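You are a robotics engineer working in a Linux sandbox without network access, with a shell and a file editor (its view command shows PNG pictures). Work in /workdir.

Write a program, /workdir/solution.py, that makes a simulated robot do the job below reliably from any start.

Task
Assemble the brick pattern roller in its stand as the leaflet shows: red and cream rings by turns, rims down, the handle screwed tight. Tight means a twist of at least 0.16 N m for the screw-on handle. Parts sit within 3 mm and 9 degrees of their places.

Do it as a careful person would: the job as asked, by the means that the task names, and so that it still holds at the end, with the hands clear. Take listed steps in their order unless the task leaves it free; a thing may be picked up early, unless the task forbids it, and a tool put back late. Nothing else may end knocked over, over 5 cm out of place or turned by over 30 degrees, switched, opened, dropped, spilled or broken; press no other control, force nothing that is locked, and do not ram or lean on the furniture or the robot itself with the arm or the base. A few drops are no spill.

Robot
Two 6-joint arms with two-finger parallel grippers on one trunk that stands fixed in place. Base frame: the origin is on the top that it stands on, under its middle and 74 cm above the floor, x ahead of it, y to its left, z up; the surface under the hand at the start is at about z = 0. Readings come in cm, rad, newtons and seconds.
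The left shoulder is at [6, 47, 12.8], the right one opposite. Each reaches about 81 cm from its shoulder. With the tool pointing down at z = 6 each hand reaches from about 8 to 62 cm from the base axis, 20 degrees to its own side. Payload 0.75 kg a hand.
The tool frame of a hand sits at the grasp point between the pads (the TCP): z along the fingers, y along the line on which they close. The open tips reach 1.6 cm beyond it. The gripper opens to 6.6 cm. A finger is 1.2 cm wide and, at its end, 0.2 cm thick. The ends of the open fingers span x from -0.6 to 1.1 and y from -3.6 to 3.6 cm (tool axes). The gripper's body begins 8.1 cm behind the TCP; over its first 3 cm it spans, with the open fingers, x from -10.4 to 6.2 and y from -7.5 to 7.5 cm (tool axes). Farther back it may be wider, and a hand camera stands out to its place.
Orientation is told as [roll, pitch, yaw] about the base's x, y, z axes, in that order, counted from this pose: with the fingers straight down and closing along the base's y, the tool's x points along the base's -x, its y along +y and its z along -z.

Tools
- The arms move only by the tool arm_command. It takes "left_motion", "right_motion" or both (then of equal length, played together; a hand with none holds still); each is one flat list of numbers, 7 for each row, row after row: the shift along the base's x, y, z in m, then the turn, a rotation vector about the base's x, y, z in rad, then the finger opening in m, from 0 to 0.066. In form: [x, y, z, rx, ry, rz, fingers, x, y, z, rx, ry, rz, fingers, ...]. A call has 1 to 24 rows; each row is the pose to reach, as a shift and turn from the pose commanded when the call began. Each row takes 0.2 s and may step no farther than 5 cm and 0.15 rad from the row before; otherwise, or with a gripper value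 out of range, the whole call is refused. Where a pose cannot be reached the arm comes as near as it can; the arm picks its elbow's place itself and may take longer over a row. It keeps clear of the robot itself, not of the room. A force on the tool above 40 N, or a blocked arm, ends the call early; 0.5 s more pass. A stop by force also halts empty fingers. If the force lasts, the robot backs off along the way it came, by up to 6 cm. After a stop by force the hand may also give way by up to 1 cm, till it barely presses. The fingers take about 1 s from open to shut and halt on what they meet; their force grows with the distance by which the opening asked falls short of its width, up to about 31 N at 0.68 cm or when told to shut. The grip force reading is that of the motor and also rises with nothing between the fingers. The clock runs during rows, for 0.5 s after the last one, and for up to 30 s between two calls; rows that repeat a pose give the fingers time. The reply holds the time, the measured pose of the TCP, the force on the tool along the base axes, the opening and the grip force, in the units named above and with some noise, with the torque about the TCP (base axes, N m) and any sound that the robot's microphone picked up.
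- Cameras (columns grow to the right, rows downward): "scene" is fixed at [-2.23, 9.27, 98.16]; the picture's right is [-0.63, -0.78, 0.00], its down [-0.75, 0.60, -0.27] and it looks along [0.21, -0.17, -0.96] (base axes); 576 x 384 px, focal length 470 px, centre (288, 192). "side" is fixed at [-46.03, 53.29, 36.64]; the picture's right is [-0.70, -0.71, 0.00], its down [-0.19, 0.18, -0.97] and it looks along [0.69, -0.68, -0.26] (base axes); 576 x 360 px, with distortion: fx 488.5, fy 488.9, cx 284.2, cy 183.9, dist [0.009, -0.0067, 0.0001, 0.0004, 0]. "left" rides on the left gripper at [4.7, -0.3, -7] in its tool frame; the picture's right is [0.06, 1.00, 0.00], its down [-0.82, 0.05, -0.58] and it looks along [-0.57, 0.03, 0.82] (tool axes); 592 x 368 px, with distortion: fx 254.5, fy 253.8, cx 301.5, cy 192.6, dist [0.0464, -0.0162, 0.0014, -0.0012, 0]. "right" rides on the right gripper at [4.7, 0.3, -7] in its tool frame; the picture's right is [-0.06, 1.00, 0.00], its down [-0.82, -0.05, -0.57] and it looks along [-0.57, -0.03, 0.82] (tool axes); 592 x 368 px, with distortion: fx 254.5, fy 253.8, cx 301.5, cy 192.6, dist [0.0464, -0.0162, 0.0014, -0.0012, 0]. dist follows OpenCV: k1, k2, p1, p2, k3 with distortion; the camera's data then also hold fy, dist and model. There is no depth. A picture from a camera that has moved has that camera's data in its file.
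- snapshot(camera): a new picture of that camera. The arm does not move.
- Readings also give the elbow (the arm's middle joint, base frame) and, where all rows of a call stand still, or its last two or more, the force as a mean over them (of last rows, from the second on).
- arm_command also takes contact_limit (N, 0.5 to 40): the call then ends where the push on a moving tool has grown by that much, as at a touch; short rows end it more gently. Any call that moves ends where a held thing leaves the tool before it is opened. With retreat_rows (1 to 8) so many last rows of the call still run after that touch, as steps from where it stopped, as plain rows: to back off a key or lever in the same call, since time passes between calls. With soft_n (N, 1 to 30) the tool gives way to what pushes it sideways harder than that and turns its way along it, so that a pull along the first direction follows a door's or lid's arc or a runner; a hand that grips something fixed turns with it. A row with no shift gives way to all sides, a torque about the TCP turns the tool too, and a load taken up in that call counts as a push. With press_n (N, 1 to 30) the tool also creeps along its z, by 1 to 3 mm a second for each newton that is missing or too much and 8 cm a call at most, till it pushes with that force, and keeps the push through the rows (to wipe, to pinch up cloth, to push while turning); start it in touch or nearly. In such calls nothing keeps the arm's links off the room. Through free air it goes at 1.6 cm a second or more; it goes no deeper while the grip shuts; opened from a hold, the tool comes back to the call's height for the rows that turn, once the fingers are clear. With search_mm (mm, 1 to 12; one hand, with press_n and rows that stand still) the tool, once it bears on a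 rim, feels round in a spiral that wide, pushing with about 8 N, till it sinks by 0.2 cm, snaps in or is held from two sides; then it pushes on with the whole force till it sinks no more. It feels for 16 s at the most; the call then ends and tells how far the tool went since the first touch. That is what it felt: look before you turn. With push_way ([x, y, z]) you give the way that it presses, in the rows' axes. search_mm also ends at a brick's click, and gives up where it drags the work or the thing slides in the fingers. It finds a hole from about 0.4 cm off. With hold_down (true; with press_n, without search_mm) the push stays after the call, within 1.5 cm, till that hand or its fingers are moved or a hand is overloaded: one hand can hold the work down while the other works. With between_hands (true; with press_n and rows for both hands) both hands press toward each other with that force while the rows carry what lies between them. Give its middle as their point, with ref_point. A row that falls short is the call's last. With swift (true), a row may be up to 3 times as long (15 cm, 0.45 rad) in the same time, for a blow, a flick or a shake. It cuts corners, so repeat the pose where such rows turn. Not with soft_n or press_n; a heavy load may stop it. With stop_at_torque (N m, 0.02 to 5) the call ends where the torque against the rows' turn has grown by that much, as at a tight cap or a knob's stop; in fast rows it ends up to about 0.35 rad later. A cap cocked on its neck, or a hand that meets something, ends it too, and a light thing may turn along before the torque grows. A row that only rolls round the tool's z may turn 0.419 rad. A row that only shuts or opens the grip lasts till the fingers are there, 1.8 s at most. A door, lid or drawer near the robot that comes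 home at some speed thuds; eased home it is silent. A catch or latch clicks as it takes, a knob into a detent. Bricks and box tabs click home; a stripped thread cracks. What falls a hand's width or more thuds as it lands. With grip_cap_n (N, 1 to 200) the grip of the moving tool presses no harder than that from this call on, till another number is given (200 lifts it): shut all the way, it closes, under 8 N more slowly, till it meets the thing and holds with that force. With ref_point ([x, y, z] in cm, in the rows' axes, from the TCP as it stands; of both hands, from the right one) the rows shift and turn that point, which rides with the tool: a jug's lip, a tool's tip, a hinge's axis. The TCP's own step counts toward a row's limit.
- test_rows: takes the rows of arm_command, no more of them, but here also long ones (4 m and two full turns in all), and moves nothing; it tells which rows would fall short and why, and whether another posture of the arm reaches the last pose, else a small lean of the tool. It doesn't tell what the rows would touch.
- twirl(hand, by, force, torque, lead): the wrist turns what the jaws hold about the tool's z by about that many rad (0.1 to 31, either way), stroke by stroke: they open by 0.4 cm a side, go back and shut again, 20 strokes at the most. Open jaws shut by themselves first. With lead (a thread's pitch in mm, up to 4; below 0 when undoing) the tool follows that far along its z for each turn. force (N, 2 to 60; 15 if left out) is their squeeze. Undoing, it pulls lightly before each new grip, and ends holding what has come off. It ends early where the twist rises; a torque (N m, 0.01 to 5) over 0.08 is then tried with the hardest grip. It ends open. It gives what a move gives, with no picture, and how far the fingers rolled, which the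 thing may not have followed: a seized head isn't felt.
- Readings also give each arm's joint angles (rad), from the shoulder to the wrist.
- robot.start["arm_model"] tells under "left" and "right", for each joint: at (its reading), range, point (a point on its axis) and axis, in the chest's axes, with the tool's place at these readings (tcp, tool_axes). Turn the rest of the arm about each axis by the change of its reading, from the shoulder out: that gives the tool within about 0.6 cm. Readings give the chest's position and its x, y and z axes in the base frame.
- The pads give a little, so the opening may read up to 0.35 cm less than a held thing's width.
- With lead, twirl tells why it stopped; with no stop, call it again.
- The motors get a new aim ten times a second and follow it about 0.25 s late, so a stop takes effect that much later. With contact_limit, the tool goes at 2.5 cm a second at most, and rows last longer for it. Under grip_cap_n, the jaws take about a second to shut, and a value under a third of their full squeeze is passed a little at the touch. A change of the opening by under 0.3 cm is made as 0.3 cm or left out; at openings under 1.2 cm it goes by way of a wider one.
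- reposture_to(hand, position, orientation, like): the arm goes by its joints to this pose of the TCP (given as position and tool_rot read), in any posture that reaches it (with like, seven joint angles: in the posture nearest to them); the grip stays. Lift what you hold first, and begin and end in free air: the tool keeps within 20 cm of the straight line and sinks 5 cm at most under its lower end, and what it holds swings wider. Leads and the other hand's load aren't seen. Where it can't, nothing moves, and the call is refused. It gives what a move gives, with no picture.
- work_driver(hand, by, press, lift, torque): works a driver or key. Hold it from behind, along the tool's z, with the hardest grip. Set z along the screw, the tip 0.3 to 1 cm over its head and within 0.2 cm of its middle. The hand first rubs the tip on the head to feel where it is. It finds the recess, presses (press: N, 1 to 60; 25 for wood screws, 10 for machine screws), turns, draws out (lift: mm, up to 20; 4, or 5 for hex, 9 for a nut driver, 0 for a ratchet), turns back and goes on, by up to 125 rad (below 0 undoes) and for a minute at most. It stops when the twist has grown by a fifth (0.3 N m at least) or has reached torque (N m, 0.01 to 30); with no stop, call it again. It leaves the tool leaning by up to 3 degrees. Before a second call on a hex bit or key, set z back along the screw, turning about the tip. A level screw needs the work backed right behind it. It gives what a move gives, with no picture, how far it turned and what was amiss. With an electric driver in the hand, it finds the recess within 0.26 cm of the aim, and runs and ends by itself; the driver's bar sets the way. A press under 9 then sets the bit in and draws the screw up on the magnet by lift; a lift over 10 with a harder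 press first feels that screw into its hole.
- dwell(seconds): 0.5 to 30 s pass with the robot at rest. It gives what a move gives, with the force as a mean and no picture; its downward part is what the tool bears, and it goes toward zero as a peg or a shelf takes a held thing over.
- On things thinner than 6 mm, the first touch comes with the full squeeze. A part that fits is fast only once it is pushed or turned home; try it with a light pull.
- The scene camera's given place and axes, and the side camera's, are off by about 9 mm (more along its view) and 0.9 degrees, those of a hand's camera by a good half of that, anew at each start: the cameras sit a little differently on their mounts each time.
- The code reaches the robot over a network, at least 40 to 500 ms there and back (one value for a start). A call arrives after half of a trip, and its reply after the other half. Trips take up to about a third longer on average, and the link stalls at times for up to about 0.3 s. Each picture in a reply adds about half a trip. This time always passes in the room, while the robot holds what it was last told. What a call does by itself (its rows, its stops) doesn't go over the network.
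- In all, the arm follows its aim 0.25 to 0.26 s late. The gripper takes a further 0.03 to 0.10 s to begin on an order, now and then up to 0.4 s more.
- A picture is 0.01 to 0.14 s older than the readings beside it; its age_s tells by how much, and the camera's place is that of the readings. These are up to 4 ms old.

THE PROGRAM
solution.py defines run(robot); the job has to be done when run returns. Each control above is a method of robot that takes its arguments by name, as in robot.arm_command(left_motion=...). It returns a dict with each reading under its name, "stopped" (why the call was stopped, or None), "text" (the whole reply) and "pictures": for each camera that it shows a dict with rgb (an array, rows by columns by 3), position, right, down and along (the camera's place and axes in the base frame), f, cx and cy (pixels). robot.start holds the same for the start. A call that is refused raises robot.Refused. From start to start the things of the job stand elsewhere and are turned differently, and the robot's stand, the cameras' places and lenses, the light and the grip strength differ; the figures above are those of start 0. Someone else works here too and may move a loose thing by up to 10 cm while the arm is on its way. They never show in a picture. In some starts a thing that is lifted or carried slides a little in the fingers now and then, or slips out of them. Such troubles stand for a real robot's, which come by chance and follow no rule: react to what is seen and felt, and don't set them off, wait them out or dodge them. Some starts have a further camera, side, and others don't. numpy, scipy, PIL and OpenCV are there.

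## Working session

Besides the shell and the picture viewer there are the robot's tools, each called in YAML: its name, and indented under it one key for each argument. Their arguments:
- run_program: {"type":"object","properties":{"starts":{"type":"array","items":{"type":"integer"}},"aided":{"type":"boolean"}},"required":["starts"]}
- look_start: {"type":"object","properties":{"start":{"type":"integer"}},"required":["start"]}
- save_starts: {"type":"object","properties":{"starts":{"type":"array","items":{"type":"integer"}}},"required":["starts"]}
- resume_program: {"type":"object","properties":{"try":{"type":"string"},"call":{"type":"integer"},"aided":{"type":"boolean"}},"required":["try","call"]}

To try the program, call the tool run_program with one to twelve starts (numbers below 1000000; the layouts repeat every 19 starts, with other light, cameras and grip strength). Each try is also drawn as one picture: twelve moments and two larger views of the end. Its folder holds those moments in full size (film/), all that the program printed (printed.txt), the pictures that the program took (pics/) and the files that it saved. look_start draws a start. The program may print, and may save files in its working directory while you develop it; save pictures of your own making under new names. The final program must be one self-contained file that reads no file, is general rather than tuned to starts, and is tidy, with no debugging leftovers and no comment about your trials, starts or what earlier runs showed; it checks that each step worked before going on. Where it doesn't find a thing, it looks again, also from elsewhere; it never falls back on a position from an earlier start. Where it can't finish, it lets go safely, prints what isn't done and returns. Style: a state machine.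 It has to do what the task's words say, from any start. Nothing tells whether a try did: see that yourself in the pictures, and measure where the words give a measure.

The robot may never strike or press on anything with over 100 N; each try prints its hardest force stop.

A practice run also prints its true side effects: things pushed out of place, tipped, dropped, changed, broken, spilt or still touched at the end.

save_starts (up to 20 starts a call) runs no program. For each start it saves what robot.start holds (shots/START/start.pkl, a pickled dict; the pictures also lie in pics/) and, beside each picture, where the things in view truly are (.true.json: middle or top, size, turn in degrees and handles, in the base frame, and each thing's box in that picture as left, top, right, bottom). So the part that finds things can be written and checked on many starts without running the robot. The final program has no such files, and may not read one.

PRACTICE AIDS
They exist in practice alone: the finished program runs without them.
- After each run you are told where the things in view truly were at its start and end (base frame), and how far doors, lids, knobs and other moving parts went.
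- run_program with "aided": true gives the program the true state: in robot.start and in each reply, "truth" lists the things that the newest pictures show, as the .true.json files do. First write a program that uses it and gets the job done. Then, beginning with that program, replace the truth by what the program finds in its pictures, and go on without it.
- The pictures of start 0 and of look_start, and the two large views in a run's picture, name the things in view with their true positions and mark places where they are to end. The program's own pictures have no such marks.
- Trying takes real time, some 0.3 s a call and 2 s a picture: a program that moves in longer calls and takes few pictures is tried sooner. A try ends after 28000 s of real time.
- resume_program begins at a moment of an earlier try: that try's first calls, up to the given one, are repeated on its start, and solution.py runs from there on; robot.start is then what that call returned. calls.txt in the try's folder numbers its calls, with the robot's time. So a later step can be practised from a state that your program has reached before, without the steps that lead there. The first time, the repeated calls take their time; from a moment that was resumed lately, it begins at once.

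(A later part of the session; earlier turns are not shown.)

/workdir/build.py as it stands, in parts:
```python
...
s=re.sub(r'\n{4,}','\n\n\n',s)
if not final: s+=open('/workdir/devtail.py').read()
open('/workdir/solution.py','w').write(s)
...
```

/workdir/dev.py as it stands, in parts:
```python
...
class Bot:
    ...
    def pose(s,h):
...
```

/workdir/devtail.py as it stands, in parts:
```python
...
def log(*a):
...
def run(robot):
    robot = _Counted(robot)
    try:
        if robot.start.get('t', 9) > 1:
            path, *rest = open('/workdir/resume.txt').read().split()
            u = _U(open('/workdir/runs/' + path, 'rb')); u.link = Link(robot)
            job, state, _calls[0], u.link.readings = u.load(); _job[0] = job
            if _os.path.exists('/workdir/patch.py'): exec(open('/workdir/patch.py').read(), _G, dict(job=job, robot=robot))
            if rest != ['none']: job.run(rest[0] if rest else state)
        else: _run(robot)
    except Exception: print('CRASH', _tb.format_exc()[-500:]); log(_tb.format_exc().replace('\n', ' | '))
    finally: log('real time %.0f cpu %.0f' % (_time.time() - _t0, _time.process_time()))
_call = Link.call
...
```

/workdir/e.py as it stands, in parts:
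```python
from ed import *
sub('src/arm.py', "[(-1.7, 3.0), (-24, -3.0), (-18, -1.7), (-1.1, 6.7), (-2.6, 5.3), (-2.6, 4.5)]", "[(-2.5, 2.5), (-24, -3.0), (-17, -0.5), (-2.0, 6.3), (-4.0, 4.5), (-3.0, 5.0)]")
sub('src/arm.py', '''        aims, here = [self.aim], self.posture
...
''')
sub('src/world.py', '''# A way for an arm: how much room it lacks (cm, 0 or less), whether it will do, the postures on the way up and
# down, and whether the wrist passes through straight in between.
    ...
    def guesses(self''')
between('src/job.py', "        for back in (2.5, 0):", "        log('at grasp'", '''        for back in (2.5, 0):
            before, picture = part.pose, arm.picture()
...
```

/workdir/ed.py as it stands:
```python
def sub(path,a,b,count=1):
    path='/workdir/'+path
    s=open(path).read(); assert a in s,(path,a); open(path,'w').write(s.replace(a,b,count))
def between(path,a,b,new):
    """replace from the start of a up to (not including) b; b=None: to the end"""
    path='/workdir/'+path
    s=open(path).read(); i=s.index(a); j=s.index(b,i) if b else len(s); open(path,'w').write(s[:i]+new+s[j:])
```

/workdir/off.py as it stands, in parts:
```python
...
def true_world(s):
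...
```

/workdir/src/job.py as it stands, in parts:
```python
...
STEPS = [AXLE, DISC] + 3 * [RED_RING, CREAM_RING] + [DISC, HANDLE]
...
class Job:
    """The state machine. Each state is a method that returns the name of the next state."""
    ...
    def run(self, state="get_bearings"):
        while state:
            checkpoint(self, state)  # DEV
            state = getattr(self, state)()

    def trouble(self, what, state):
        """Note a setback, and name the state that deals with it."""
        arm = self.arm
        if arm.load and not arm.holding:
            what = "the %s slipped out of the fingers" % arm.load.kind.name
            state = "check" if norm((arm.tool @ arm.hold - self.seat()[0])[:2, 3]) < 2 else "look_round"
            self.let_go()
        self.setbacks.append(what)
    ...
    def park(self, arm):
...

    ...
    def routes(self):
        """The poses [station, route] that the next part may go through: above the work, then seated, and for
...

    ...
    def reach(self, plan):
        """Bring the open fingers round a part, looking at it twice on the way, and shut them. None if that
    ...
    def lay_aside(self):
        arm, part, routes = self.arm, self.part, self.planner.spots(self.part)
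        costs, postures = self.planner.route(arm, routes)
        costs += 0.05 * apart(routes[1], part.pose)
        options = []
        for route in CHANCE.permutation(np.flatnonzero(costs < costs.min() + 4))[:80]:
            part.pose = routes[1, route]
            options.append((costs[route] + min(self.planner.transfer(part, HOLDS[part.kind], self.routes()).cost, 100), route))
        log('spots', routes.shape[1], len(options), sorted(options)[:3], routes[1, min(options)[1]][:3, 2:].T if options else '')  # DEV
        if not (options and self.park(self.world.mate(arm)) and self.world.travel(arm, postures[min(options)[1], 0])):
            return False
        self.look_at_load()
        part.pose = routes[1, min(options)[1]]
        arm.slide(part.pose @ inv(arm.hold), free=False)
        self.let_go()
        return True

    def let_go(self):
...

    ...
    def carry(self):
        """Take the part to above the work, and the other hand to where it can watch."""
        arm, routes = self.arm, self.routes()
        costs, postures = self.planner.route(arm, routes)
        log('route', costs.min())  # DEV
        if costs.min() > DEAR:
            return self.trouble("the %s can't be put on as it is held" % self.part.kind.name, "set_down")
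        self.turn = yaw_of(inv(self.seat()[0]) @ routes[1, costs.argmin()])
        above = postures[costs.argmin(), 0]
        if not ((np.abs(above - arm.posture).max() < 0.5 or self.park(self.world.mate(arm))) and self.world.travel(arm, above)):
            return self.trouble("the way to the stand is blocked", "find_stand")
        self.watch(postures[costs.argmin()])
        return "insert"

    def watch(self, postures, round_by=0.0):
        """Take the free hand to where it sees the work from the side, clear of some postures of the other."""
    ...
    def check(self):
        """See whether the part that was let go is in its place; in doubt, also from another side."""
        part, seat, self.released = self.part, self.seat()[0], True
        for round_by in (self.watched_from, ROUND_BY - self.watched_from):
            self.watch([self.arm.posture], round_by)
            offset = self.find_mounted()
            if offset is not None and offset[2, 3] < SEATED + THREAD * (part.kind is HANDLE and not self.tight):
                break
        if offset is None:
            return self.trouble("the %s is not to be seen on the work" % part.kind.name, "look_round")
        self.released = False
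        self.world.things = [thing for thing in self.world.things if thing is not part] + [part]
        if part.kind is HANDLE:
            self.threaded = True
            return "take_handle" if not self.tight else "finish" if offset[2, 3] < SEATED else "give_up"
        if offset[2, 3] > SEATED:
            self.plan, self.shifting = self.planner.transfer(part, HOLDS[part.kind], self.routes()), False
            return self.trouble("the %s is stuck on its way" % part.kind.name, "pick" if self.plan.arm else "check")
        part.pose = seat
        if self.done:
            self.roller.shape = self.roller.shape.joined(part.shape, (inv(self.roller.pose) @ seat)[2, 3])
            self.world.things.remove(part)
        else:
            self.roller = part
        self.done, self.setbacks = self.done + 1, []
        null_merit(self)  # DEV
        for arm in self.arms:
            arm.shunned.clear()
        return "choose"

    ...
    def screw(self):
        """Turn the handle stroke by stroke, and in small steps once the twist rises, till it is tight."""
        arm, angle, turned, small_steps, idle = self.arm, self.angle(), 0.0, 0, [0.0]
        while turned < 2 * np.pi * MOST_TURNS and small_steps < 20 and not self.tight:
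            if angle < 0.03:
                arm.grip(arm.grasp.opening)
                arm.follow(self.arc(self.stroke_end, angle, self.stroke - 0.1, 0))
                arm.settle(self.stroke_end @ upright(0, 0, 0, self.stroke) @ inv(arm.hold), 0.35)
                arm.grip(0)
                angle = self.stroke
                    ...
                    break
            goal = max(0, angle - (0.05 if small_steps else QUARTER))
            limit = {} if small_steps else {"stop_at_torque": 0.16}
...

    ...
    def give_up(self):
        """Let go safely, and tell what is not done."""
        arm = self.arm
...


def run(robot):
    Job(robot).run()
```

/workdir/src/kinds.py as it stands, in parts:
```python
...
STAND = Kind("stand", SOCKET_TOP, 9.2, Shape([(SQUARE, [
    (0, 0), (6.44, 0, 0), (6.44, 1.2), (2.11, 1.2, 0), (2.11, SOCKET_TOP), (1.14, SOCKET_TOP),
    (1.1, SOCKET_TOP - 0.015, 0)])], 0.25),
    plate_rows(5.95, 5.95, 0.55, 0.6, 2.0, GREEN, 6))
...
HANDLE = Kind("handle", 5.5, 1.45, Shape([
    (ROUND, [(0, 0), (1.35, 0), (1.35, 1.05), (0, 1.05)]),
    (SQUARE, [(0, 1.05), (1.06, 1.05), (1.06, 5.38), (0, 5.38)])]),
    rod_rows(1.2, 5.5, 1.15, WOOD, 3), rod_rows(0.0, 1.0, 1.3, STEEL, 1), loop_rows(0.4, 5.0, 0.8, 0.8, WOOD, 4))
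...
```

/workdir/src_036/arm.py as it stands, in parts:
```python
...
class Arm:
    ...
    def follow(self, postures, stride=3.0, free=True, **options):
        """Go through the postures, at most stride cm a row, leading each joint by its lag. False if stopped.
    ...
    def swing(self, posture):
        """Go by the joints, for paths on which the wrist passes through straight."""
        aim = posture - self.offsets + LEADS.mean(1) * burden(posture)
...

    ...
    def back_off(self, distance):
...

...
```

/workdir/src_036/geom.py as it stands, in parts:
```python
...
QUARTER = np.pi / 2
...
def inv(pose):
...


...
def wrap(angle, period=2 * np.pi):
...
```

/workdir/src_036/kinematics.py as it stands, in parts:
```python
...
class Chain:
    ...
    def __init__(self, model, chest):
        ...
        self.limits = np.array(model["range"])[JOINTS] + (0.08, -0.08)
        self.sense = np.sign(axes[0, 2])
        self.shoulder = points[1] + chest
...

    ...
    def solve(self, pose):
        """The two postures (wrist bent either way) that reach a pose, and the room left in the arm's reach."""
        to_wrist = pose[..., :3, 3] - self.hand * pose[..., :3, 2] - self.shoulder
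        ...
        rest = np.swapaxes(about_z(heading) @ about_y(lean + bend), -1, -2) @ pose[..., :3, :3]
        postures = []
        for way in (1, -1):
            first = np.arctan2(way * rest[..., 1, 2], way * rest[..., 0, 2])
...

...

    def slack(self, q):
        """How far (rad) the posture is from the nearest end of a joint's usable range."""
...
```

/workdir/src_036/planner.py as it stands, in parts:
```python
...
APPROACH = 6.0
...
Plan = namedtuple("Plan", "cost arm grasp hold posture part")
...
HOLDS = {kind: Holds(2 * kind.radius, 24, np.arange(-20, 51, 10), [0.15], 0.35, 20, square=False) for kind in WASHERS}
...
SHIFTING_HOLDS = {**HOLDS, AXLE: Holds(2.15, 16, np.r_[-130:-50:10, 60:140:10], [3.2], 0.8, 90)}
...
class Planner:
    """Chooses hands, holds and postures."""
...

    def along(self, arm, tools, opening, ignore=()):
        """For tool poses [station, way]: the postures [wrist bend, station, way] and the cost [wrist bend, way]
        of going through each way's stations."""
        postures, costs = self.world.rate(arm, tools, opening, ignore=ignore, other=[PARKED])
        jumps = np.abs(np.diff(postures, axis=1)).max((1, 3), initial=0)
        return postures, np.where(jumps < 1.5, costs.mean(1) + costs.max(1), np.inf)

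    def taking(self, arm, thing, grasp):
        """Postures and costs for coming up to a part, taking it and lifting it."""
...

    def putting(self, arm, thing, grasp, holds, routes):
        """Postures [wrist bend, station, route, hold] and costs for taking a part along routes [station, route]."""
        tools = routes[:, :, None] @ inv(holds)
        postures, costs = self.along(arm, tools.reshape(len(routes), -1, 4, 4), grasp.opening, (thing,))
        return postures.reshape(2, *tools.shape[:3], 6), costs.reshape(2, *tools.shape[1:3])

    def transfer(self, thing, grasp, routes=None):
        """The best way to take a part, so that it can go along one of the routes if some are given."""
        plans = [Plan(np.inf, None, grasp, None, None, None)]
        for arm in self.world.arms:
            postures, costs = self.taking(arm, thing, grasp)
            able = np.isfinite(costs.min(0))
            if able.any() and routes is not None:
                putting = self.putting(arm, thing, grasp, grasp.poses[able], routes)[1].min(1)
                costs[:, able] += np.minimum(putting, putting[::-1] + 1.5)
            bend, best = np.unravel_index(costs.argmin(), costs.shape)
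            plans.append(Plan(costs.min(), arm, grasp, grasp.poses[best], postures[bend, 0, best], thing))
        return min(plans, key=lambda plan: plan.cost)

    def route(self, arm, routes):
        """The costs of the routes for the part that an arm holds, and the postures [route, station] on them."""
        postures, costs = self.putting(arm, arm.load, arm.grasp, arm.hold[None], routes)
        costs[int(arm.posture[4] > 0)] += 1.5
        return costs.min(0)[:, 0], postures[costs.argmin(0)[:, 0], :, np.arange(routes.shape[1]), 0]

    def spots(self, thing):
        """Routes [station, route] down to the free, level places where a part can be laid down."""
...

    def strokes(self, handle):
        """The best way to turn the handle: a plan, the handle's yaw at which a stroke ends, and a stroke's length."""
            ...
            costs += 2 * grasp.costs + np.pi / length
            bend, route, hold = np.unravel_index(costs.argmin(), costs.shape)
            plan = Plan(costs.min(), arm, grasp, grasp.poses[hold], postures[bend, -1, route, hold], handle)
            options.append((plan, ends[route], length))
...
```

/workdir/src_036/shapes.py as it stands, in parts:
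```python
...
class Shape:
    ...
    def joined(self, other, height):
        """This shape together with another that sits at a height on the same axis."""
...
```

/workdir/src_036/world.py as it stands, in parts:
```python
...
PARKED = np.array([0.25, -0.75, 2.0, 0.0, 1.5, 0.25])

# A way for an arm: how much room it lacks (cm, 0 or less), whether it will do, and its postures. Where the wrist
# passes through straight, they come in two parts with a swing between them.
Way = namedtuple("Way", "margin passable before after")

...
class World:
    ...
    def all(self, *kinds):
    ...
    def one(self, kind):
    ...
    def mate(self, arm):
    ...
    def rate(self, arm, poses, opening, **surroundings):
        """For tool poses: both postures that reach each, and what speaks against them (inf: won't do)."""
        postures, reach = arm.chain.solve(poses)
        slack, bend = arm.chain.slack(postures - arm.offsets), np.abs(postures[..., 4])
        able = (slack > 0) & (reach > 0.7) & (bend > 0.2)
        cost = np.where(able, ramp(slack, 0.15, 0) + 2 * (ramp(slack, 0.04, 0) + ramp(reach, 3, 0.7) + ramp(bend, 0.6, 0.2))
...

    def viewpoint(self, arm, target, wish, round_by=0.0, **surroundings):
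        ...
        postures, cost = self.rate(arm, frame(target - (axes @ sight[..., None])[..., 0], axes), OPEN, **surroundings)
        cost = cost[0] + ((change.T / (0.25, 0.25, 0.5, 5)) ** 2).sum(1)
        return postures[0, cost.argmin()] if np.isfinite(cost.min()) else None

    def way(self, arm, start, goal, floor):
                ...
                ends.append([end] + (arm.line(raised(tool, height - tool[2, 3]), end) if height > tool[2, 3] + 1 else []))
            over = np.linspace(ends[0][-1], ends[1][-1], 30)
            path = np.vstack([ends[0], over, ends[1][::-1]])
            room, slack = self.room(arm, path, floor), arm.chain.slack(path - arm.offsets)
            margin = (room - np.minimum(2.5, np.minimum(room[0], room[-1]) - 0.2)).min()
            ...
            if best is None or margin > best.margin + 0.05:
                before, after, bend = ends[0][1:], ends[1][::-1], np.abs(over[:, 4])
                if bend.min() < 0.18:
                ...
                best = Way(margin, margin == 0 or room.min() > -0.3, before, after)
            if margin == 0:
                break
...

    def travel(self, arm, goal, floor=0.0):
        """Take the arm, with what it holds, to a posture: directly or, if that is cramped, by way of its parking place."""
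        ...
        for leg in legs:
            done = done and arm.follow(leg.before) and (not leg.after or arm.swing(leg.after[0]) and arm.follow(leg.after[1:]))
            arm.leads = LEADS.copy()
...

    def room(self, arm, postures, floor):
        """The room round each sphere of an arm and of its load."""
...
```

```bash
cd /workdir && export OMP_NUM_THREADS=1 && python - <<'E'
from ed import *
# kinematics: one wrist bend
sub('src/kinematics.py','"""The two postures (wrist bent either way) that reach a pose, and the room left in the arm\'s reach."""','"""The posture that reaches a pose with the wrist bent forward, and the room left in the arm\'s reach."""')
between('src/kinematics.py','        postures = []\n        for way in (1, -1):','    def slack','''        first, last = np.arctan2(rest[..., 1, 2], rest[..., 0, 2]), np.arctan2(rest[..., 2, 1], -rest[..., 2, 0])
        joints = [self.sense * heading, lean - crank, bend + crank,
                  self.sense * first, np.arccos(np.clip(rest[..., 2, 2], -1, 1)), self.sense * last]
        return np.stack(joints, -1), upper + self.fore - distance

    def posture(self, pose, like):
        """The posture for one pose that is nearest to another."""
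        return like + wrap(self.solve(pose)[0] - like)

''')
sub('src/world.py','''# A way for an arm: how much room it lacks (cm, 0 or less), whether it will do, and its postures. Where the wrist
# passes through straight, they come in two parts with a swing between them.
Way = namedtuple("Way", "margin passable before after")''','''# A way for an arm: how much room it lacks (cm, 0 or less), whether it will do, and its postures.
Way = namedtuple("Way", "margin passable postures")''')
sub('src/world.py','"""For tool poses: both postures that reach each, and','"""For tool poses: the postures that reach them, and')
sub('src/world.py','np.abs(postures[..., 4])\n','postures[..., 4]\n')
sub('src/world.py','cost = cost[0] + ((change.T','cost += ((change.T')
sub('src/world.py','return postures[0, cost.argmin()]','return postures[cost.argmin()]')
between('src/world.py','                before, after, bend = ends','            if margin == 0:','''                best = Way(margin, margin == 0 or room.min() > -0.3, ends[0][1:] + ends[1][::-1])
''')
sub('src/world.py',"""            over = np.linspace(ends[0][-1], ends[1][-1], 30)
            path = np.vstack([ends[0], over, ends[1][::-1]])
""","""            path = np.vstack([ends[0], np.linspace(ends[0][-1], ends[1][-1], 30), ends[1][::-1]])
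""")
sub('src/world.py',"done = done and arm.follow(leg.before) and (not leg.after or arm.swing(leg.after[0]) and arm.follow(leg.after[1:]))","done = done and arm.follow(leg.postures)")
sub('src/arm.py','"""Go by the joints, for paths on which the wrist passes through straight."""','"""Have the robot take the arm to a posture by a way of its own, after which its aim is known."""')
between('src/planner.py','    def along(','    def taking','''    def along(self, arm, tools, opening, ignore=()):
        """For tool poses [station, way]: the postures, and the cost of going through each way's stations."""
        postures, costs = self.world.rate(arm, tools, opening, ignore=ignore, other=[PARKED])
        jumps = np.abs(np.diff(postures, axis=0)).max((0, 2), initial=0)
        return postures, np.where(jumps < 1.5, costs.mean(0) + costs.max(0), np.inf)

''')
between('src/planner.py','    def putting(','    def spots','''    def putting(self, arm, thing, grasp, holds, routes):
        """Postures [station, route, hold] and costs [route, hold] for taking a part along routes [station, route]."""
        tools = routes[:, :, None] @ inv(holds)
        postures, costs = self.along(arm, tools.reshape(len(routes), -1, 4, 4), grasp.opening, (thing,))
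        return postures.reshape(*tools.shape[:3], 6), costs.reshape(tools.shape[1:3])

    def transfer(self, thing, grasp, routes=None):
        """The best way to take a part, so that it can go along one of the routes if some are given."""
        plans = []
        for arm in self.world.arms:
            postures, costs = self.taking(arm, thing, grasp)
            able = np.isfinite(costs)
            if able.any() and routes is not None:
                costs[able] += self.putting(arm, thing, grasp, grasp.poses[able], routes)[1].min(0)
            plans.append(Plan(costs.min(), arm, grasp, grasp.poses[costs.argmin()], postures[0, costs.argmin()], thing))
        return min(plans, key=lambda plan: plan.cost)

    def route(self, arm, routes):
        """The costs of the routes for the part that an arm holds, and the postures [station, route] on them."""
        postures, costs = self.putting(arm, arm.load, arm.grasp, arm.hold[None], routes)
        return costs[:, 0], postures[:, :, 0]

''')
sub('src/planner.py',"""            bend, route, hold = np.unravel_index(costs.argmin(), costs.shape)
            plan = Plan(costs.min(), arm, grasp, grasp.poses[hold], postures[bend, -1, route, hold], handle)""","""            route, hold = np.unravel_index(costs.argmin(), costs.shape)
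            plan = Plan(costs.min(), arm, grasp, grasp.poses[hold], postures[-1, route, hold], handle)""")
sub('src/job.py',"postures[min(options)[1], 0]","postures[0, min(options)[1]]")
sub('src/job.py',"above = postures[costs.argmin(), 0]","above = postures[0, costs.argmin()]")
sub('src/job.py',"self.watch(postures[costs.argmin()])","self.watch(postures[:, costs.argmin()])")
sub('src/job.py','"pick" if self.plan.arm else "check"','"pick" if np.isfinite(self.plan.cost) else "check"')
sub('src/job.py',"goal = max(0, angle - (0.05 if small_steps else QUARTER))","goal = max(0, angle - (0.05 if small_steps else QUARTER / 6))")
E
grep -n "bend" src/*.py; cat t9.py | head -30
```

```text
src/kinematics.py:35:        bend = np.arccos(np.clip((distance ** 2 - upper ** 2 - self.fore ** 2) / (2 * upper * self.fore), -1, 1))
src/kinematics.py:36:        lean = np.arccos(to_wrist[..., 2] / distance) - np.arctan2(self.fore * np.sin(bend),
src/kinematics.py:37:                                                                    upper + self.fore * np.cos(bend))
src/kinematics.py:39:        rest = np.swapaxes(about_z(heading) @ about_y(lean + bend), -1, -2) @ pose[..., :3, :3]
src/kinematics.py:41:        joints = [self.sense * heading, lean - crank, bend + crank,
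src/world.py:93:        slack, bend = arm.chain.slack(postures - arm.offsets), postures[..., 4]
src/world.py:94:        able = (slack > 0) & (reach > 0.7) & (bend > 0.2)
src/world.py:95:        cost = np.where(able, ramp(slack, 0.15, 0) + 2 * (ramp(slack, 0.04, 0) + ramp(reach, 3, 0.7) + ramp(bend, 0.6, 0.2))
from off import *
out=[]
for n in (66,67,68,69):
    d=pickle.load(open(f'runs/022_start0/s{n:03d}.pkl','rb')); p=pic(d); pose=d['items'][-1][1]
    work=(Shape(d['items'][1][0]),d['items'][1][1])
    new,s,_=best_fit([p],HANDLE.shape,pose,np.array((0.3,0.3,0.3,.05,.05,.05)),[work],12)
    print(n,round(s,2),step_between(pose,new),step_between(work[1]@frame((0,0,14.6)),new))
    out.append(overlay(p,[(HANDLE.shape,new,[work])],carry(new,[(0,0,2.5)])[0],half=90 if n%2==0 else 45,zoom=3 if n%2==0 else 6)[...,::-1].copy())
cv2.imwrite('v/m.png',montage(out,4,list('abcd')))
```

```bash
cd /workdir && export OMP_NUM_THREADS=1 && python - <<'E'
from ed import *
sub('src/kinematics.py',"""        self.sense = np.sign""","""        self.limits[4, 0] = 0.15    # the wrist never passes through straight
        self.sense = np.sign""")
sub('src/world.py',"able = (slack > 0) & (reach > 0.7) & (bend > 0.2)","able = (slack > 0) & (reach > 0.7)")
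E
cat > t17.py <<'E'
from off import *
import job
for s in range(int(sys.argv[1]),19,2):
    arms,W=true_world(s); j=job.Job.__new__(job.Job); j.world=W; j.done=0; j.threaded=False; pl=Planner(W); out=[]
    for kind in STEPS:
        plans=[pl.transfer(p,HOLDS[kind],j.routes()) for p in W.all(kind) if p is not getattr(j,'roller',None)]
        p=min(plans,key=lambda p:p.cost); out.append('%s%.1f'%(p.arm.side[0],p.cost))
        if p.cost>12: out[-1]+='(%.1f)'%pl.transfer(p.part,SHIFTING_HOLDS[kind]).cost
        seat=j.seat()[0]; p.part.pose=seat
        if kind is HANDLE: q=pl.strokes(p.part); out.append('turn %s%.1f %.1f'%(q[0].arm.side[0],q[0].cost,q[2]))
        elif j.done: j.roller.shape=j.roller.shape.joined(p.part.shape,(inv(j.roller.pose)@seat)[2,3]); W.things.remove(p.part)
        else: j.roller=p.part
        j.done+=1
    print(s,np.round(W.one(STAND).pose[:2,3]),' '.join(out),flush=True)
E
(python t17.py 0 > v/a.txt 2>&1 & python t17.py 1 > v/b.txt 2>&1; wait); cat v/a.txt v/b.txt
```

```text
0 [17. -2.] r5.0 r4.7 l4.7 r4.8 l5.2 l5.1 l5.4 l5.2 r5.0 r4.2 turn r4.8 1.6
2 [28. -9.] r4.5 r4.2 l4.3 r3.8 r4.2 r4.0 l4.4 l4.7 r4.5 r2.7 turn r1.3 3.1
4 [21. -8.] r5.8 r3.4 l5.4 r3.9 l5.1 r3.8 l5.1 r4.3 r4.5 r2.8 turn r1.4 3.1
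6 [17. -6.] r5.2 r4.2 l4.9 r3.7 l5.4 l5.2 l5.4 l5.2 r4.7 r3.8 turn r4.0 1.6
8 [22. -2.] linf(1.8) r4.2 l4.7 l4.4 l4.6 l4.5 l4.6 l4.5 r4.7 r2.9 turn r2.2 3.1
10 [17.  1.] r5.1 l4.8 l5.5 l4.3 l5.1 l4.8 l5.1 l5.1 r5.5 r4.9 turn l4.9 1.6
12 [ 23. -10.] r5.8 r4.2 l5.3 r3.3 l5.1 r4.2 l5.0 l4.7 r4.5 r2.7 turn r1.3 3.1
14 [16. -3.] r5.1 r4.5 l5.6 r3.8 l5.2 l5.3 l5.3 l5.3 r5.2 r4.5 turn r5.0 1.6
16 [16.  2.] r8.4 l4.8 l4.9 l4.2 l5.3 l4.9 l5.2 l5.2 r5.9 r5.3 turn l5.2 1.6
18 [17.  2.] r6.2 l4.6 l4.5 l3.8 l4.3 l4.2 l4.9 l4.8 l5.2 r5.0 turn l4.7 1.6
1 [18. -2.] linf(6.9) r4.6 l5.5 l4.3 l5.1 l4.4 l5.3 l5.1 r4.9 r4.1 turn r4.8 1.6
3 [14.  4.] r7.5 l5.4 l4.9 l3.8 l5.4 l5.3 l5.9 l5.3 r6.7 r6.2 turn l5.4 1.6
5 [22. -3.] r5.2 r4.1 l4.4 l4.3 l4.5 l4.4 l4.5 l4.4 r4.6 r2.9 turn r1.9 3.1
7 [22.  3.] r4.5 r4.3 l4.0 l3.0 l3.8 l4.2 l4.4 l4.4 r4.7 r3.8 turn l1.8 3.1
9 [27. -4.] r4.4 r3.9 l4.3 l3.3 l4.4 l3.9 l4.4 r4.0 r4.6 r2.7 turn r1.6 3.1
11 [18. -4.] r9.2 r4.6 l5.4 r4.5 l5.3 l4.5 l5.2 r5.2 r4.8 r3.9 turn r4.1 1.6
13 [18. -5.] linf(2.8) r4.5 l4.8 l4.3 l5.2 r4.5 l5.1 r4.8 r4.8 r3.6 turn r2.9 3.1
15 [16. -1.] r5.3 r5.1 l5.6 l4.5 l5.3 l4.6 l5.3 l5.2 r5.5 r4.8 turn l6.3 1.6
17 [17. -4.] r5.2 r4.5 l4.8 l4.5 l5.2 r4.6 l5.2 l5.2 r4.9 r3.9 turn r4.1 1.6
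```

```bash
cd /workdir && export OMP_NUM_THREADS=1 && python - <<'E'
from ed import *
sub('src/job.py',"""            state = getattr(self, state)()

""","""            try:
                state = getattr(self, state)()
            except (ArithmeticError, LookupError, ValueError) as error:
                log(_tb.format_exc().replace('\\n', ' | '))  # DEV
                retry = "get_bearings" if self.scene_pose is None else "set_down" if self.arm.load else "look_round"
                state = "report" if state == "give_up" else self.trouble("a measurement failed (%s)" % error, retry)

""")
between('src/job.py','''        """Let go safely, and tell what is not done."""''','def run(robot)','''        """Lay down what is held, on a free place or else where it was taken, and draw back."""
        arm = self.arm
        if arm.load and not self.lay_aside() and self.world.travel(arm, self.plan.posture):
            arm.back_off(-APPROACH)
        if not arm.opening:
            self.let_go()
        for arm in (arm, self.world.mate(arm)):
            self.park(arm)
        return "report"

    def report(self):
        left = ", ".join(kind.name for kind in STEPS[self.done + self.threaded:]) or "nothing"
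        reason = self.setbacks[-1] if self.setbacks else "the handle is not seated"
        print("Stopped: %s. Still to be put on: %s. The handle is not screwed home." % (reason, left))


''')
E
cat > src/head.py <<'E'
"""Assembles the brick pattern roller in its stand: axle, end disc, red and cream rings by turns, end disc, handle.

The arms and their cameras are first calibrated on the boards and the stand, and the loose parts are found by
fitting their edges in the pictures. Each part is then looked at again, taken, measured in the fingers, lined up
over the work by both hands' cameras, lowered, and seen to be in its place before the next one is begun. The
handle is turned stroke by stroke until the wrist feels it tight. The class Job, at the end, is the state machine.

Lengths are in cm and angles in rad; a pose is a 4 x 4 matrix in the base frame unless said otherwise.
"""
E
python - <<'E'
import re
s=open('/workdir/devtail.py').read()
s=s.replace("finally: log('real time %.0f cpu %.0f' % (_time.time() - _t0, _time.process_time()))","finally: log('real time %.0f cpu %.0f mem %d' % (_time.time() - _t0, _time.process_time(), __import__('resource').getrusage(0).ru_maxrss // 1024))")
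open('/workdir/devtail.py','w').write(s)
E
python build.py; ls resume.txt patch.py 2>&1
```

```text
1970 lines
ls: cannot access 'resume.txt': No such file or directory
ls: cannot access 'patch.py': No such file or directory
```

run_program:
  starts: [2000,2001,2002,2003,2004,2005,2006,2007,2008,2009]

```text
start 2000: the program ran to its end; ended at 1156 s after 711 calls; force stops 0; side effects: none; picture: runs/037_start2000/film.png
truly, at the start (base frame, cm): roller stand middle [22.1, -2.8, 2.5], turned -96.0 degrees; roller axle middle [43.6, -17.9, 5.8], turned 0.0 degrees; end disc middle [16.5, -19.0, 1.3], turned -90.0 degrees; red pattern ring middle [16.4, 19.3, 1.4], turned -109.0 degrees; cream pattern ring middle [24.5, 12.0, 1.4], turned -90.0 degrees; red pattern ring middle [16.0, 12.0, 1.4], turned -90.0 degrees; cream pattern ring middle [34.3, 22.8, 1.4], turned -139.0 degrees; red pattern ring middle [25.1, 26.2, 1.3], turned 141.0 degrees; cream pattern ring middle [33.0, 12.0, 1.4], turned -90.0 degrees; end disc middle [30.5, -19.0, 1.3], turned -90.0 degrees; screw-on handle middle [16.5, -28.0, 3.6], turned -90.0 degrees; ring parts board middle [24.5, 16.5, 0.4], turned -90.0 degrees; axle parts board middle [24.5, -23.5, 1.9], turned -90.0 degrees; roller leaflet middle [53.5, -5.8, 13.3], turned -91.0 degrees
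truly, at the end (base frame, cm): roller stand middle [22.1, -2.8, 2.5], turned -96.0 degrees; roller axle middle [22.1, -2.8, 9.1], turned 173.0 degrees; end disc middle [22.1, -2.8, 15.1], turned 169.0 degrees; red pattern ring middle [22.1, -2.8, 13.0], turned -100.0 degrees; cream pattern ring middle [22.1, -2.8, 11.9], turned -100.0 degrees; red pattern ring middle [22.1, -2.8, 10.8], turned -100.0 degrees; cream pattern ring middle [22.1, -2.8, 9.7], turned 171.0 degrees; red pattern ring middle [22.1, -2.8, 8.6], turned -99.0 degrees; cream pattern ring middle [22.1, -2.8, 14.1], turned -101.0 degrees; end disc middle [22.1, -2.8, 7.6], turned -98.0 degrees; screw-on handle middle [22.1, -2.8, 18.3], turned 24.0 degrees; axle parts board middle [24.5, -23.5, 1.9], turned -90.0 degrees; ring parts board middle [24.5, 16.5, 0.4], turned -90.0 degrees; sealed plaster tub middle [53.5, 56.5, 6.4], turned -75.0 degrees; grey trial tile middle [56.0, -41.5, 0.4], turned -99.0 degrees
The roller is assembled, and its handle is tight.

start 2001: the program ran to its end; ended at 1354 s after 755 calls; force stops 0; side effects: none; picture: runs/037_start2001/film.png
truly, at the start (base frame, cm): roller stand middle [17.4, -5.5, 2.5], turned -90.0 degrees; roller axle middle [39.0, -18.1, 6.1], turned 88.0 degrees; end disc middle [33.2, -24.9, 1.1], turned 93.0 degrees; red pattern ring middle [6.2, 21.6, 1.3], turned -157.0 degrees; cream pattern ring middle [18.2, 12.5, 1.4], turned 103.0 degrees; red pattern ring middle [8.0, 12.5, 1.4], turned 171.0 degrees; cream pattern ring middle [28.0, 21.0, 1.4], turned -90.0 degrees; red pattern ring middle [18.4, 24.7, 1.4], turned 6.0 degrees; cream pattern ring middle [30.8, 12.8, 1.4], turned 60.0 degrees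; end disc middle [25.5, -19.0, 1.3], turned -90.0 degrees; screw-on handle middle [11.5, -28.0, 3.6], turned -90.0 degrees; roller leaflet middle [47.7, -3.5, 13.3], turned -90.0 degrees; axle parts board middle [19.5, -23.5, 1.9], turned -90.0 degrees; ring parts board middle [19.5, 16.5, 0.4], turned -90.0 degrees; grey trial tile middle [51.0, -41.5, 0.4], turned -99.0 degrees
truly, at the end (base frame, cm): roller stand middle [17.4, -5.5, 2.5], turned -90.0 degrees; roller axle middle [17.4, -5.5, 9.1], turned -92.0 degrees; end disc middle [17.4, -5.5, 15.1], turned -96.0 degrees; red pattern ring middle [17.4, -5.5, 13.0], turned -95.0 degrees; cream pattern ring middle [17.4, -5.6, 9.7], turned 87.0 degrees; red pattern ring middle [17.4, -5.6, 10.8], turned 176.0 degrees; cream pattern ring middle [17.4, -5.5, 11.9], turned -94.0 degrees; red pattern ring middle [17.4, -5.6, 8.6], turned -3.0 degrees; cream pattern ring middle [17.4, -5.5, 14.1], turned 85.0 degrees; end disc middle [17.4, -5.5, 7.6], turned 178.0 degrees; screw-on handle middle [17.4, -5.5, 18.3], turned -41.0 degrees; axle parts board middle [19.5, -23.5, 1.9], turned -90.0 degrees; sealed plaster tub middle [48.5, 56.5, 6.4], turned -75.0 degrees; grey trial tile middle [51.0, -41.5, 0.4], turned -99.0 degrees; ring parts board middle [19.5, 16.5, 0.4], turned -90.0 degrees; red trial tile middle [51.0, -58.5, 0.4], turned -84.0 degrees
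The roller is assembled, and its handle is tight.

start 2002: the program ran to its end; ended at 902 s after 596 calls; force stops 0; side effects: none; picture: runs/037_start2002/film.png
truly, at the start (base frame, cm): roller stand middle [22.2, 3.0, 2.5], turned -83.0 degrees; roller axle middle [37.1, -24.8, 8.1], turned 13.0 degrees; end disc middle [16.5, -14.0, 1.3], turned -90.0 degrees; red pattern ring middle [12.8, 26.6, 1.4], turned -137.0 degrees; cream pattern ring middle [25.4, 19.1, 1.4], turned -122.0 degrees; red pattern ring middle [16.0, 17.0, 1.4], turned -90.0 degrees; cream pattern ring middle [37.9, 31.1, 1.1], turned -84.0 degrees; red pattern ring middle [23.0, 29.2, 1.4], turned -34.0 degrees; cream pattern ring middle [33.0, 17.0, 1.4], turned -90.0 degrees; end disc middle [30.5, -14.0, 1.3], turned -90.0 degrees; screw-on handle middle [16.5, -23.0, 3.6], turned -90.0 degrees; ring parts board middle [24.5, 21.5, 0.4], turned -90.0 degrees; axle parts board middle [24.5, -18.5, 1.9], turned -90.0 degrees; roller leaflet middle [52.1, -2.4, 13.3], turned -90.0 degrees
truly, at the end (base frame, cm): roller stand middle [22.2, 3.0, 2.5], turned -83.0 degrees; roller axle middle [22.2, 3.0, 9.1], turned 94.0 degrees; end disc middle [22.2, 3.0, 15.1], turned -89.0 degrees; red pattern ring middle [22.2, 3.0, 13.0], turned 2.0 degrees; cream pattern ring middle [22.2, 3.0, 14.1], turned 1.0 degrees; red pattern ring middle [22.2, 3.0, 10.8], turned -88.0 degrees; cream pattern ring middle [22.2, 3.0, 9.7], turned 93.0 degrees; red pattern ring middle [22.2, 3.0, 8.6], turned 3.0 degrees; cream pattern ring middle [22.2, 3.0, 11.9], turned 2.0 degrees; end disc middle [22.2, 3.0, 7.6], turned -87.0 degrees; screw-on handle middle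 [22.2, 3.0, 18.3], turned 6.0 degrees; ring parts board middle [24.4, 21.5, 0.4], turned -90.0 degrees; axle parts board middle [24.5, -18.5, 1.9], turned -90.0 degrees; sealed plaster tub middle [53.5, 61.5, 6.4], turned -75.0 degrees; grey trial tile middle [56.0, -36.5, 0.4], turned -99.0 degrees; red trial tile middle [56.0, -53.5, 0.4], turned -84.0 degrees
The roller is assembled, and its handle is tight.

start 2003: the program ran to its end; ended at 1165 s after 654 calls; force stops 0; side effects: none; picture: runs/037_start2003/film.png
truly, at the start (base frame, cm): roller stand middle [21.6, -2.1, 2.5], turned -88.0 degrees; roller axle middle [49.3, -33.4, 1.3], turned -85.0 degrees; end disc middle [16.5, -19.0, 1.3], turned -90.0 degrees; red pattern ring middle [16.0, 21.0, 1.4], turned -90.0 degrees; cream pattern ring middle [24.5, 12.0, 1.4], turned -90.0 degrees; red pattern ring middle [17.5, 13.7, 1.4], turned 147.0 degrees; cream pattern ring middle [33.3, 18.7, 1.4], turned 56.0 degrees; red pattern ring middle [27.1, 26.9, 1.1], turned 164.0 degrees; cream pattern ring middle [33.0, 12.0, 1.4], turned -90.0 degrees; end disc middle [30.5, -19.0, 1.3], turned -90.0 degrees; screw-on handle middle [16.5, -28.0, 3.6], turned -90.0 degrees; axle parts board middle [24.5, -23.5, 1.9], turned -90.0 degrees; ring parts board middle [24.5, 16.5, 0.4], turned -90.0 degrees; roller leaflet middle [52.4, -0.6, 13.3], turned -91.0 degrees; grey trial tile middle [56.0, -41.5, 0.4], turned -99.0 degrees
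truly, at the end (base frame, cm): roller stand middle [21.6, -2.1, 2.5], turned -88.0 degrees; roller axle middle [21.6, -2.1, 9.1], turned -1.0 degrees; end disc middle [21.6, -2.1, 15.1], turned 176.0 degrees; red pattern ring middle [21.6, -2.1, 13.0], turned -3.0 degrees; cream pattern ring middle [21.6, -2.1, 14.1], turned -94.0 degrees; red pattern ring middle [21.6, -2.1, 8.6], turned 178.0 degrees; cream pattern ring middle [21.6, -2.1, 11.9], turned -93.0 degrees; red pattern ring middle [21.6, -2.1, 10.8], turned -2.0 degrees; cream pattern ring middle [21.6, -2.1, 9.7], turned -92.0 degrees; end disc middle [21.6, -2.1, 7.6], turned -91.0 degrees; screw-on handle middle [21.6, -2.1, 18.3], turned 23.0 degrees; axle parts board middle [24.5, -23.5, 1.9], turned -90.0 degrees; ring parts board middle [24.5, 16.5, 0.4], turned -90.0 degrees; sealed plaster tub middle [53.5, 56.5, 6.4], turned -75.0 degrees; grey trial tile middle [56.0, -41.5, 0.4], turned -99.0 degrees
The roller is assembled, and its handle is tight.

start 2004: the program ran to its end; ended at 1149 s after 623 calls; force stops 0; side effects: none; picture: runs/037_start2004/film.png
truly, at the start (base frame, cm): roller stand middle [27.1, -4.0, 2.5], turned -94.0 degrees; roller axle middle [35.5, -27.5, 8.3], turned -90.0 degrees; end disc middle [21.5, -19.0, 1.3], turned -90.0 degrees; red pattern ring middle [24.8, 21.5, 1.4], turned 28.0 degrees; cream pattern ring middle [29.5, 12.0, 1.4], turned -90.0 degrees; red pattern ring middle [20.7, 13.5, 1.4], turned -177.0 degrees; cream pattern ring middle [41.2, 19.1, 1.4], turned 168.0 degrees; red pattern ring middle [33.9, 26.5, 1.2], turned 163.0 degrees; cream pattern ring middle [38.0, 12.0, 1.4], turned -90.0 degrees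; end disc middle [35.5, -19.0, 1.3], turned -90.0 degrees; screw-on handle middle [21.5, -28.0, 3.6], turned -90.0 degrees; ring parts board middle [29.5, 16.5, 0.4], turned -90.0 degrees; axle parts board middle [29.5, -23.5, 1.9], turned -90.0 degrees; roller leaflet middle [58.3, -3.0, 13.3], turned -90.0 degrees
truly, at the end (base frame, cm): roller stand middle [27.1, -4.0, 2.5], turned -94.0 degrees; roller axle middle [27.1, -4.0, 9.1], turned -6.0 degrees; end disc middle [27.1, -4.0, 15.1], turned 170.0 degrees; red pattern ring middle [27.1, -4.0, 13.0], turned -9.0 degrees; cream pattern ring middle [27.1, -4.0, 14.1], turned -99.0 degrees; red pattern ring middle [27.1, -3.9, 10.8], turned -98.0 degrees; cream pattern ring middle [27.1, -4.0, 9.7], turned 83.0 degrees; red pattern ring middle [27.1, -4.0, 8.6], turned -7.0 degrees; cream pattern ring middle [27.1, -4.0, 11.9], turned -98.0 degrees; end disc middle [27.1, -4.0, 7.6], turned -97.0 degrees; screw-on handle middle [27.1, -4.0, 18.3], turned -17.0 degrees; axle parts board middle [29.5, -23.5, 1.9], turned -90.0 degrees; ring parts board middle [29.5, 16.6, 0.4], turned -90.0 degrees; sealed plaster tub middle [58.5, 56.5, 6.4], turned -75.0 degrees
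The roller is assembled, and its handle is tight.

start 2005: the program ran to its end; ended at 1249 s after 701 calls; force stops 0; side effects: none; picture: runs/037_start2005/film.png
truly, at the start (base frame, cm): roller stand middle [16.6, 0.9, 2.5], turned -98.0 degrees; roller axle middle [24.8, -23.2, 8.3], turned -92.0 degrees; end disc middle [11.1, -14.2, 1.3], turned -92.0 degrees; red pattern ring middle [6.0, 24.3, 1.2], turned 78.0 degrees; cream pattern ring middle [19.5, 17.0, 1.4], turned -90.0 degrees; red pattern ring middle [11.0, 17.0, 1.4], turned -90.0 degrees; cream pattern ring middle [27.0, 31.5, 1.2], turned -59.0 degrees; red pattern ring middle [19.5, 26.0, 1.4], turned -90.0 degrees; cream pattern ring middle [29.8, 21.3, 1.4], turned 155.0 degrees; end disc middle [25.1, -14.7, 1.3], turned -92.0 degrees; screw-on handle middle [10.8, -23.2, 3.6], turned -92.0 degrees; roller leaflet middle [47.0, -4.7, 13.3], turned -88.0 degrees; axle parts board middle [19.0, -19.0, 1.9], turned -92.0 degrees; ring parts board middle [19.5, 21.5, 0.4], turned -90.0 degrees; grey trial tile middle [51.0, -36.5, 0.4], turned -99.0 degrees; sealed plaster tub middle [48.5, 61.5, 6.4], turned -75.0 degrees
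truly, at the end (base frame, cm): roller stand middle [16.6, 0.9, 2.5], turned -98.0 degrees; roller axle middle [16.6, 0.9, 9.1], turned -8.0 degrees; end disc middle [11.1, -14.3, 1.3], turned -92.0 degrees; red pattern ring middle [-1.5, 27.7, 0.6], turned 69.0 degrees; cream pattern ring middle [16.6, 1.0, 11.9], turned -8.0 degrees; red pattern ring middle [16.6, 1.0, 8.6], turned -98.0 degrees; cream pattern ring middle [16.6, 0.9, 9.7], turned 82.0 degrees; red pattern ring middle [16.6, 1.0, 10.8], turned -98.0 degrees; cream pattern ring middle [29.8, 21.3, 1.4], turned 155.0 degrees; end disc middle [16.6, 1.0, 7.6], turned -98.0 degrees; screw-on handle middle [10.8, -23.3, 3.6], turned -92.0 degrees; ring parts board middle [19.5, 21.5, 0.4], turned -90.0 degrees; axle parts board middle [18.9, -19.1, 1.9], turned -92.0 degrees; sealed plaster tub middle [48.5, 61.5, 6.4], turned -75.0 degrees; grey trial tile middle [51.0, -36.5, 0.4], turned -99.0 degrees; red trial tile middle [51.0, -53.5, 0.4], turned -84.0 degrees
Stopped: no red ring is within sight and reach. Still to be put on: red ring, cream ring, end disc, handle. The handle is not screwed home.

start 2006: the program ran to its end; ended at 862 s after 629 calls; force stops 0; side effects: none; picture: runs/037_start2006/film.png
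truly, at the start (base frame, cm): roller stand middle [17.5, -3.8, 2.5], turned -76.0 degrees; roller axle middle [43.1, -32.5, 1.4], turned -98.0 degrees; end disc middle [11.5, -19.0, 1.3], turned -90.0 degrees; red pattern ring middle [10.5, 18.8, 1.4], turned 4.0 degrees; cream pattern ring middle [19.8, 12.3, 1.4], turned -92.0 degrees; red pattern ring middle [11.3, 12.5, 1.4], turned -92.0 degrees; cream pattern ring middle [27.0, 24.8, 1.4], turned 122.0 degrees; red pattern ring middle [18.8, 26.9, 1.2], turned 96.0 degrees; cream pattern ring middle [29.6, 12.2, 1.4], turned 82.0 degrees; end disc middle [25.5, -19.0, 1.3], turned -90.0 degrees; screw-on handle middle [11.5, -28.0, 3.6], turned -90.0 degrees; ring parts board middle [20.0, 16.8, 0.4], turned -92.0 degrees; roller leaflet middle [48.0, -2.9, 13.3], turned -91.0 degrees; axle parts board middle [19.5, -23.5, 1.9], turned -90.0 degrees; grey trial tile middle [51.0, -41.6, 0.4], turned -98.0 degrees
truly, at the end (base frame, cm): roller stand middle [17.5, -3.8, 2.5], turned -76.0 degrees; roller axle middle [17.5, -3.8, 9.1], turned 12.0 degrees; end disc middle [17.5, -3.8, 15.1], turned -172.0 degrees; red pattern ring middle [17.5, -3.8, 13.0], turned 9.0 degrees; cream pattern ring middle [17.5, -3.8, 14.1], turned -82.0 degrees; red pattern ring middle [17.5, -3.7, 8.6], turned -79.0 degrees; cream pattern ring middle [17.5, -3.7, 9.7], turned 100.0 degrees; red pattern ring middle [17.5, -3.8, 10.8], turned 100.0 degrees; cream pattern ring middle [17.5, -3.8, 11.9], turned 99.0 degrees; end disc middle [17.5, -3.7, 7.6], turned -79.0 degrees; screw-on handle middle [17.5, -3.8, 18.3], turned -30.0 degrees; axle parts board middle [19.5, -23.5, 1.9], turned -90.0 degrees; sealed plaster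 tub middle [48.5, 56.5, 6.4], turned -75.0 degrees; ring parts board middle [20.0, 16.8, 0.4], turned -92.0 degrees; grey trial tile middle [51.0, -41.6, 0.4], turned -98.0 degrees; red trial tile middle [51.0, -58.5, 0.4], turned -84.0 degrees
The roller is assembled, and its handle is tight.

start 2007: the program ran to its end; ended at 1019 s after 623 calls; force stops 0; side effects: none; picture: runs/037_start2007/film.png
truly, at the start (base frame, cm): roller stand middle [23.0, -9.5, 2.5], turned -80.0 degrees; roller axle middle [43.8, -29.1, 5.5], turned 177.0 degrees; end disc middle [16.5, -24.0, 1.3], turned -90.0 degrees; red pattern ring middle [16.0, 16.0, 1.4], turned -90.0 degrees; cream pattern ring middle [24.5, 7.0, 1.4], turned -90.0 degrees; red pattern ring middle [15.0, 9.1, 1.4], turned 134.0 degrees; cream pattern ring middle [32.4, 18.0, 1.4], turned -59.0 degrees; red pattern ring middle [24.5, 16.0, 1.4], turned -90.0 degrees; cream pattern ring middle [35.6, 9.1, 1.4], turned 65.0 degrees; end disc middle [30.5, -24.0, 1.3], turned -90.0 degrees; screw-on handle middle [16.5, -33.0, 3.6], turned -90.0 degrees; ring parts board middle [24.5, 11.5, 0.4], turned -90.0 degrees; roller leaflet middle [52.4, -7.9, 13.3], turned -86.0 degrees; axle parts board middle [24.5, -28.5, 1.9], turned -90.0 degrees; grey trial tile middle [56.0, -46.5, 0.4], turned -99.0 degrees
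truly, at the end (base frame, cm): roller stand middle [23.0, -9.5, 2.5], turned -80.0 degrees; roller axle middle [23.0, -9.5, 9.1], turned -82.0 degrees; end disc middle [23.0, -9.5, 15.1], turned -176.0 degrees; red pattern ring middle [23.0, -9.5, 13.0], turned 6.0 degrees; cream pattern ring middle [23.0, -9.5, 14.1], turned -175.0 degrees; red pattern ring middle [23.0, -9.5, 10.8], turned -173.0 degrees; cream pattern ring middle [23.0, -9.5, 9.7], turned 6.0 degrees; red pattern ring middle [23.0, -9.5, 8.6], turned 7.0 degrees; cream pattern ring middle [23.0, -9.5, 11.9], turned 95.0 degrees; end disc middle [23.0, -9.5, 7.6], turned 7.0 degrees; screw-on handle middle [23.0, -9.5, 18.3], turned -21.0 degrees; axle parts board middle [24.5, -28.5, 1.9], turned -90.0 degrees; sealed plaster tub middle [53.5, 51.5, 6.4], turned -75.0 degrees; ring parts board middle [24.5, 11.5, 0.4], turned -90.0 degrees; grey trial tile middle [56.0, -46.5, 0.4], turned -99.0 degrees
The roller is assembled, and its handle is tight.

start 2008: the program ran to its end; ended at 1122 s after 719 calls; force stops 0; side effects: none; picture: runs/037_start2008/film.png
truly, at the start (base frame, cm): roller stand middle [18.2, -4.8, 2.5], turned -92.0 degrees; roller axle middle [44.1, -30.4, 1.3], turned -79.0 degrees; end disc middle [11.5, -19.0, 1.3], turned -90.0 degrees; red pattern ring middle [11.0, 21.0, 1.4], turned -90.0 degrees; cream pattern ring middle [24.2, 12.4, 1.4], turned -25.0 degrees; red pattern ring middle [11.8, 14.4, 1.4], turned 22.0 degrees; cream pattern ring middle [31.1, 22.9, 1.4], turned -55.0 degrees; red pattern ring middle [22.0, 24.9, 1.4], turned -26.0 degrees; cream pattern ring middle [33.0, 12.3, 1.2], turned 74.0 degrees;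 end disc middle [25.5, -19.0, 1.3], turned -90.0 degrees; screw-on handle middle [11.5, -28.0, 3.6], turned -90.0 degrees; ring parts board middle [19.5, 16.5, 0.4], turned -90.0 degrees; roller leaflet middle [48.5, -4.7, 13.3], turned -89.0 degrees; axle parts board middle [19.5, -23.5, 1.9], turned -90.0 degrees; grey trial tile middle [51.0, -41.5, 0.4], turned -99.0 degrees
truly, at the end (base frame, cm): roller stand middle [18.2, -4.8, 2.5], turned -92.0 degrees; roller axle middle [18.2, -4.8, 9.1], turned -4.0 degrees; end disc middle [18.2, -4.8, 7.6], turned -95.0 degrees; red pattern ring middle [18.2, -4.8, 13.0], turned -7.0 degrees; cream pattern ring middle [18.2, -4.8, 14.1], turned -7.0 degrees; red pattern ring middle [18.3, -4.8, 10.8], turned 84.0 degrees; cream pattern ring middle [18.3, -4.8, 11.9], turned -6.0 degrees; red pattern ring middle [18.2, -4.8, 8.6], turned -5.0 degrees; cream pattern ring middle [18.2, -4.8, 9.7], turned -6.0 degrees; end disc middle [18.2, -4.8, 15.1], turned 172.0 degrees; screw-on handle middle [18.2, -4.8, 18.3], turned -30.0 degrees; axle parts board middle [19.5, -23.5, 1.9], turned -90.0 degrees; sealed plaster tub middle [48.5, 56.5, 6.4], turned -75.0 degrees; grey trial tile middle [51.0, -41.5, 0.4], turned -99.0 degrees; ring parts board middle [19.5, 16.5, 0.4], turned -90.0 degrees; red trial tile middle [51.0, -58.5, 0.4], turned -84.0 degrees
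The roller is assembled, and its handle is tight.

start 2009: the program ran to its end; ended at 867 s after 649 calls; force stops 0; side effects: none; picture: runs/037_start2009/film.png
truly, at the start (base frame, cm): roller stand middle [16.1, -3.0, 2.5], turned -99.0 degrees; roller axle middle [24.9, -27.9, 8.3], turned -88.0 degrees; end disc middle [10.6, -19.8, 1.3], turned -88.0 degrees; red pattern ring middle [13.6, 20.6, 1.4], turned -77.0 degrees; cream pattern ring middle [19.8, 13.2, 1.4], turned -92.0 degrees; red pattern ring middle [11.3, 13.6, 1.4], turned -92.0 degrees; cream pattern ring middle [28.6, 21.9, 1.4], turned -92.0 degrees; red pattern ring middle [20.6, 20.0, 1.4], turned -178.0 degrees; cream pattern ring middle [32.7, 14.0, 1.4], turned 65.0 degrees; end disc middle [32.5, -23.5, 1.1], turned -83.0 degrees; screw-on handle middle [10.9, -28.8, 3.6], turned -88.0 degrees; roller leaflet middle [47.5, -4.1, 13.3], turned -89.0 degrees; ring parts board middle [19.9, 17.7, 0.4], turned -92.0 degrees; axle parts board middle [18.8, -24.1, 1.9], turned -88.0 degrees; grey trial tile middle [51.0, -41.5, 0.4], turned -99.0 degrees
truly, at the end (base frame, cm): roller stand middle [16.1, -3.0, 2.5], turned -99.0 degrees; roller axle middle [16.1, -3.0, 9.1], turned 79.0 degrees; end disc middle [16.1, -3.0, 15.1], turned -105.0 degrees; red pattern ring middle [16.1, -3.0, 13.0], turned -14.0 degrees; cream pattern ring middle [16.1, -3.0, 14.1], turned -105.0 degrees; red pattern ring middle [16.1, -3.0, 10.8], turned -103.0 degrees; cream pattern ring middle [16.1, -3.0, 11.9], turned -104.0 degrees; red pattern ring middle [16.1, -3.0, 8.6], turned 168.0 degrees; cream pattern ring middle [16.1, -3.0, 9.7], turned 167.0 degrees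; end disc middle [16.0, -3.0, 7.6], turned 78.0 degrees; screw-on handle middle [16.1, -3.0, 18.3], turned -23.0 degrees; axle parts board middle [18.6, -24.1, 1.9], turned -88.0 degrees; sealed plaster tub middle [48.5, 56.5, 6.4], turned -75.0 degrees; ring parts board middle [19.9, 17.7, 0.4], turned -92.0 degrees; grey trial tile middle [51.0, -41.5, 0.4], turned -99.0 degrees; red trial tile middle [51.0, -58.5, 0.4], turned -84.0 degrees
The roller is assembled, and its handle is tight.
```

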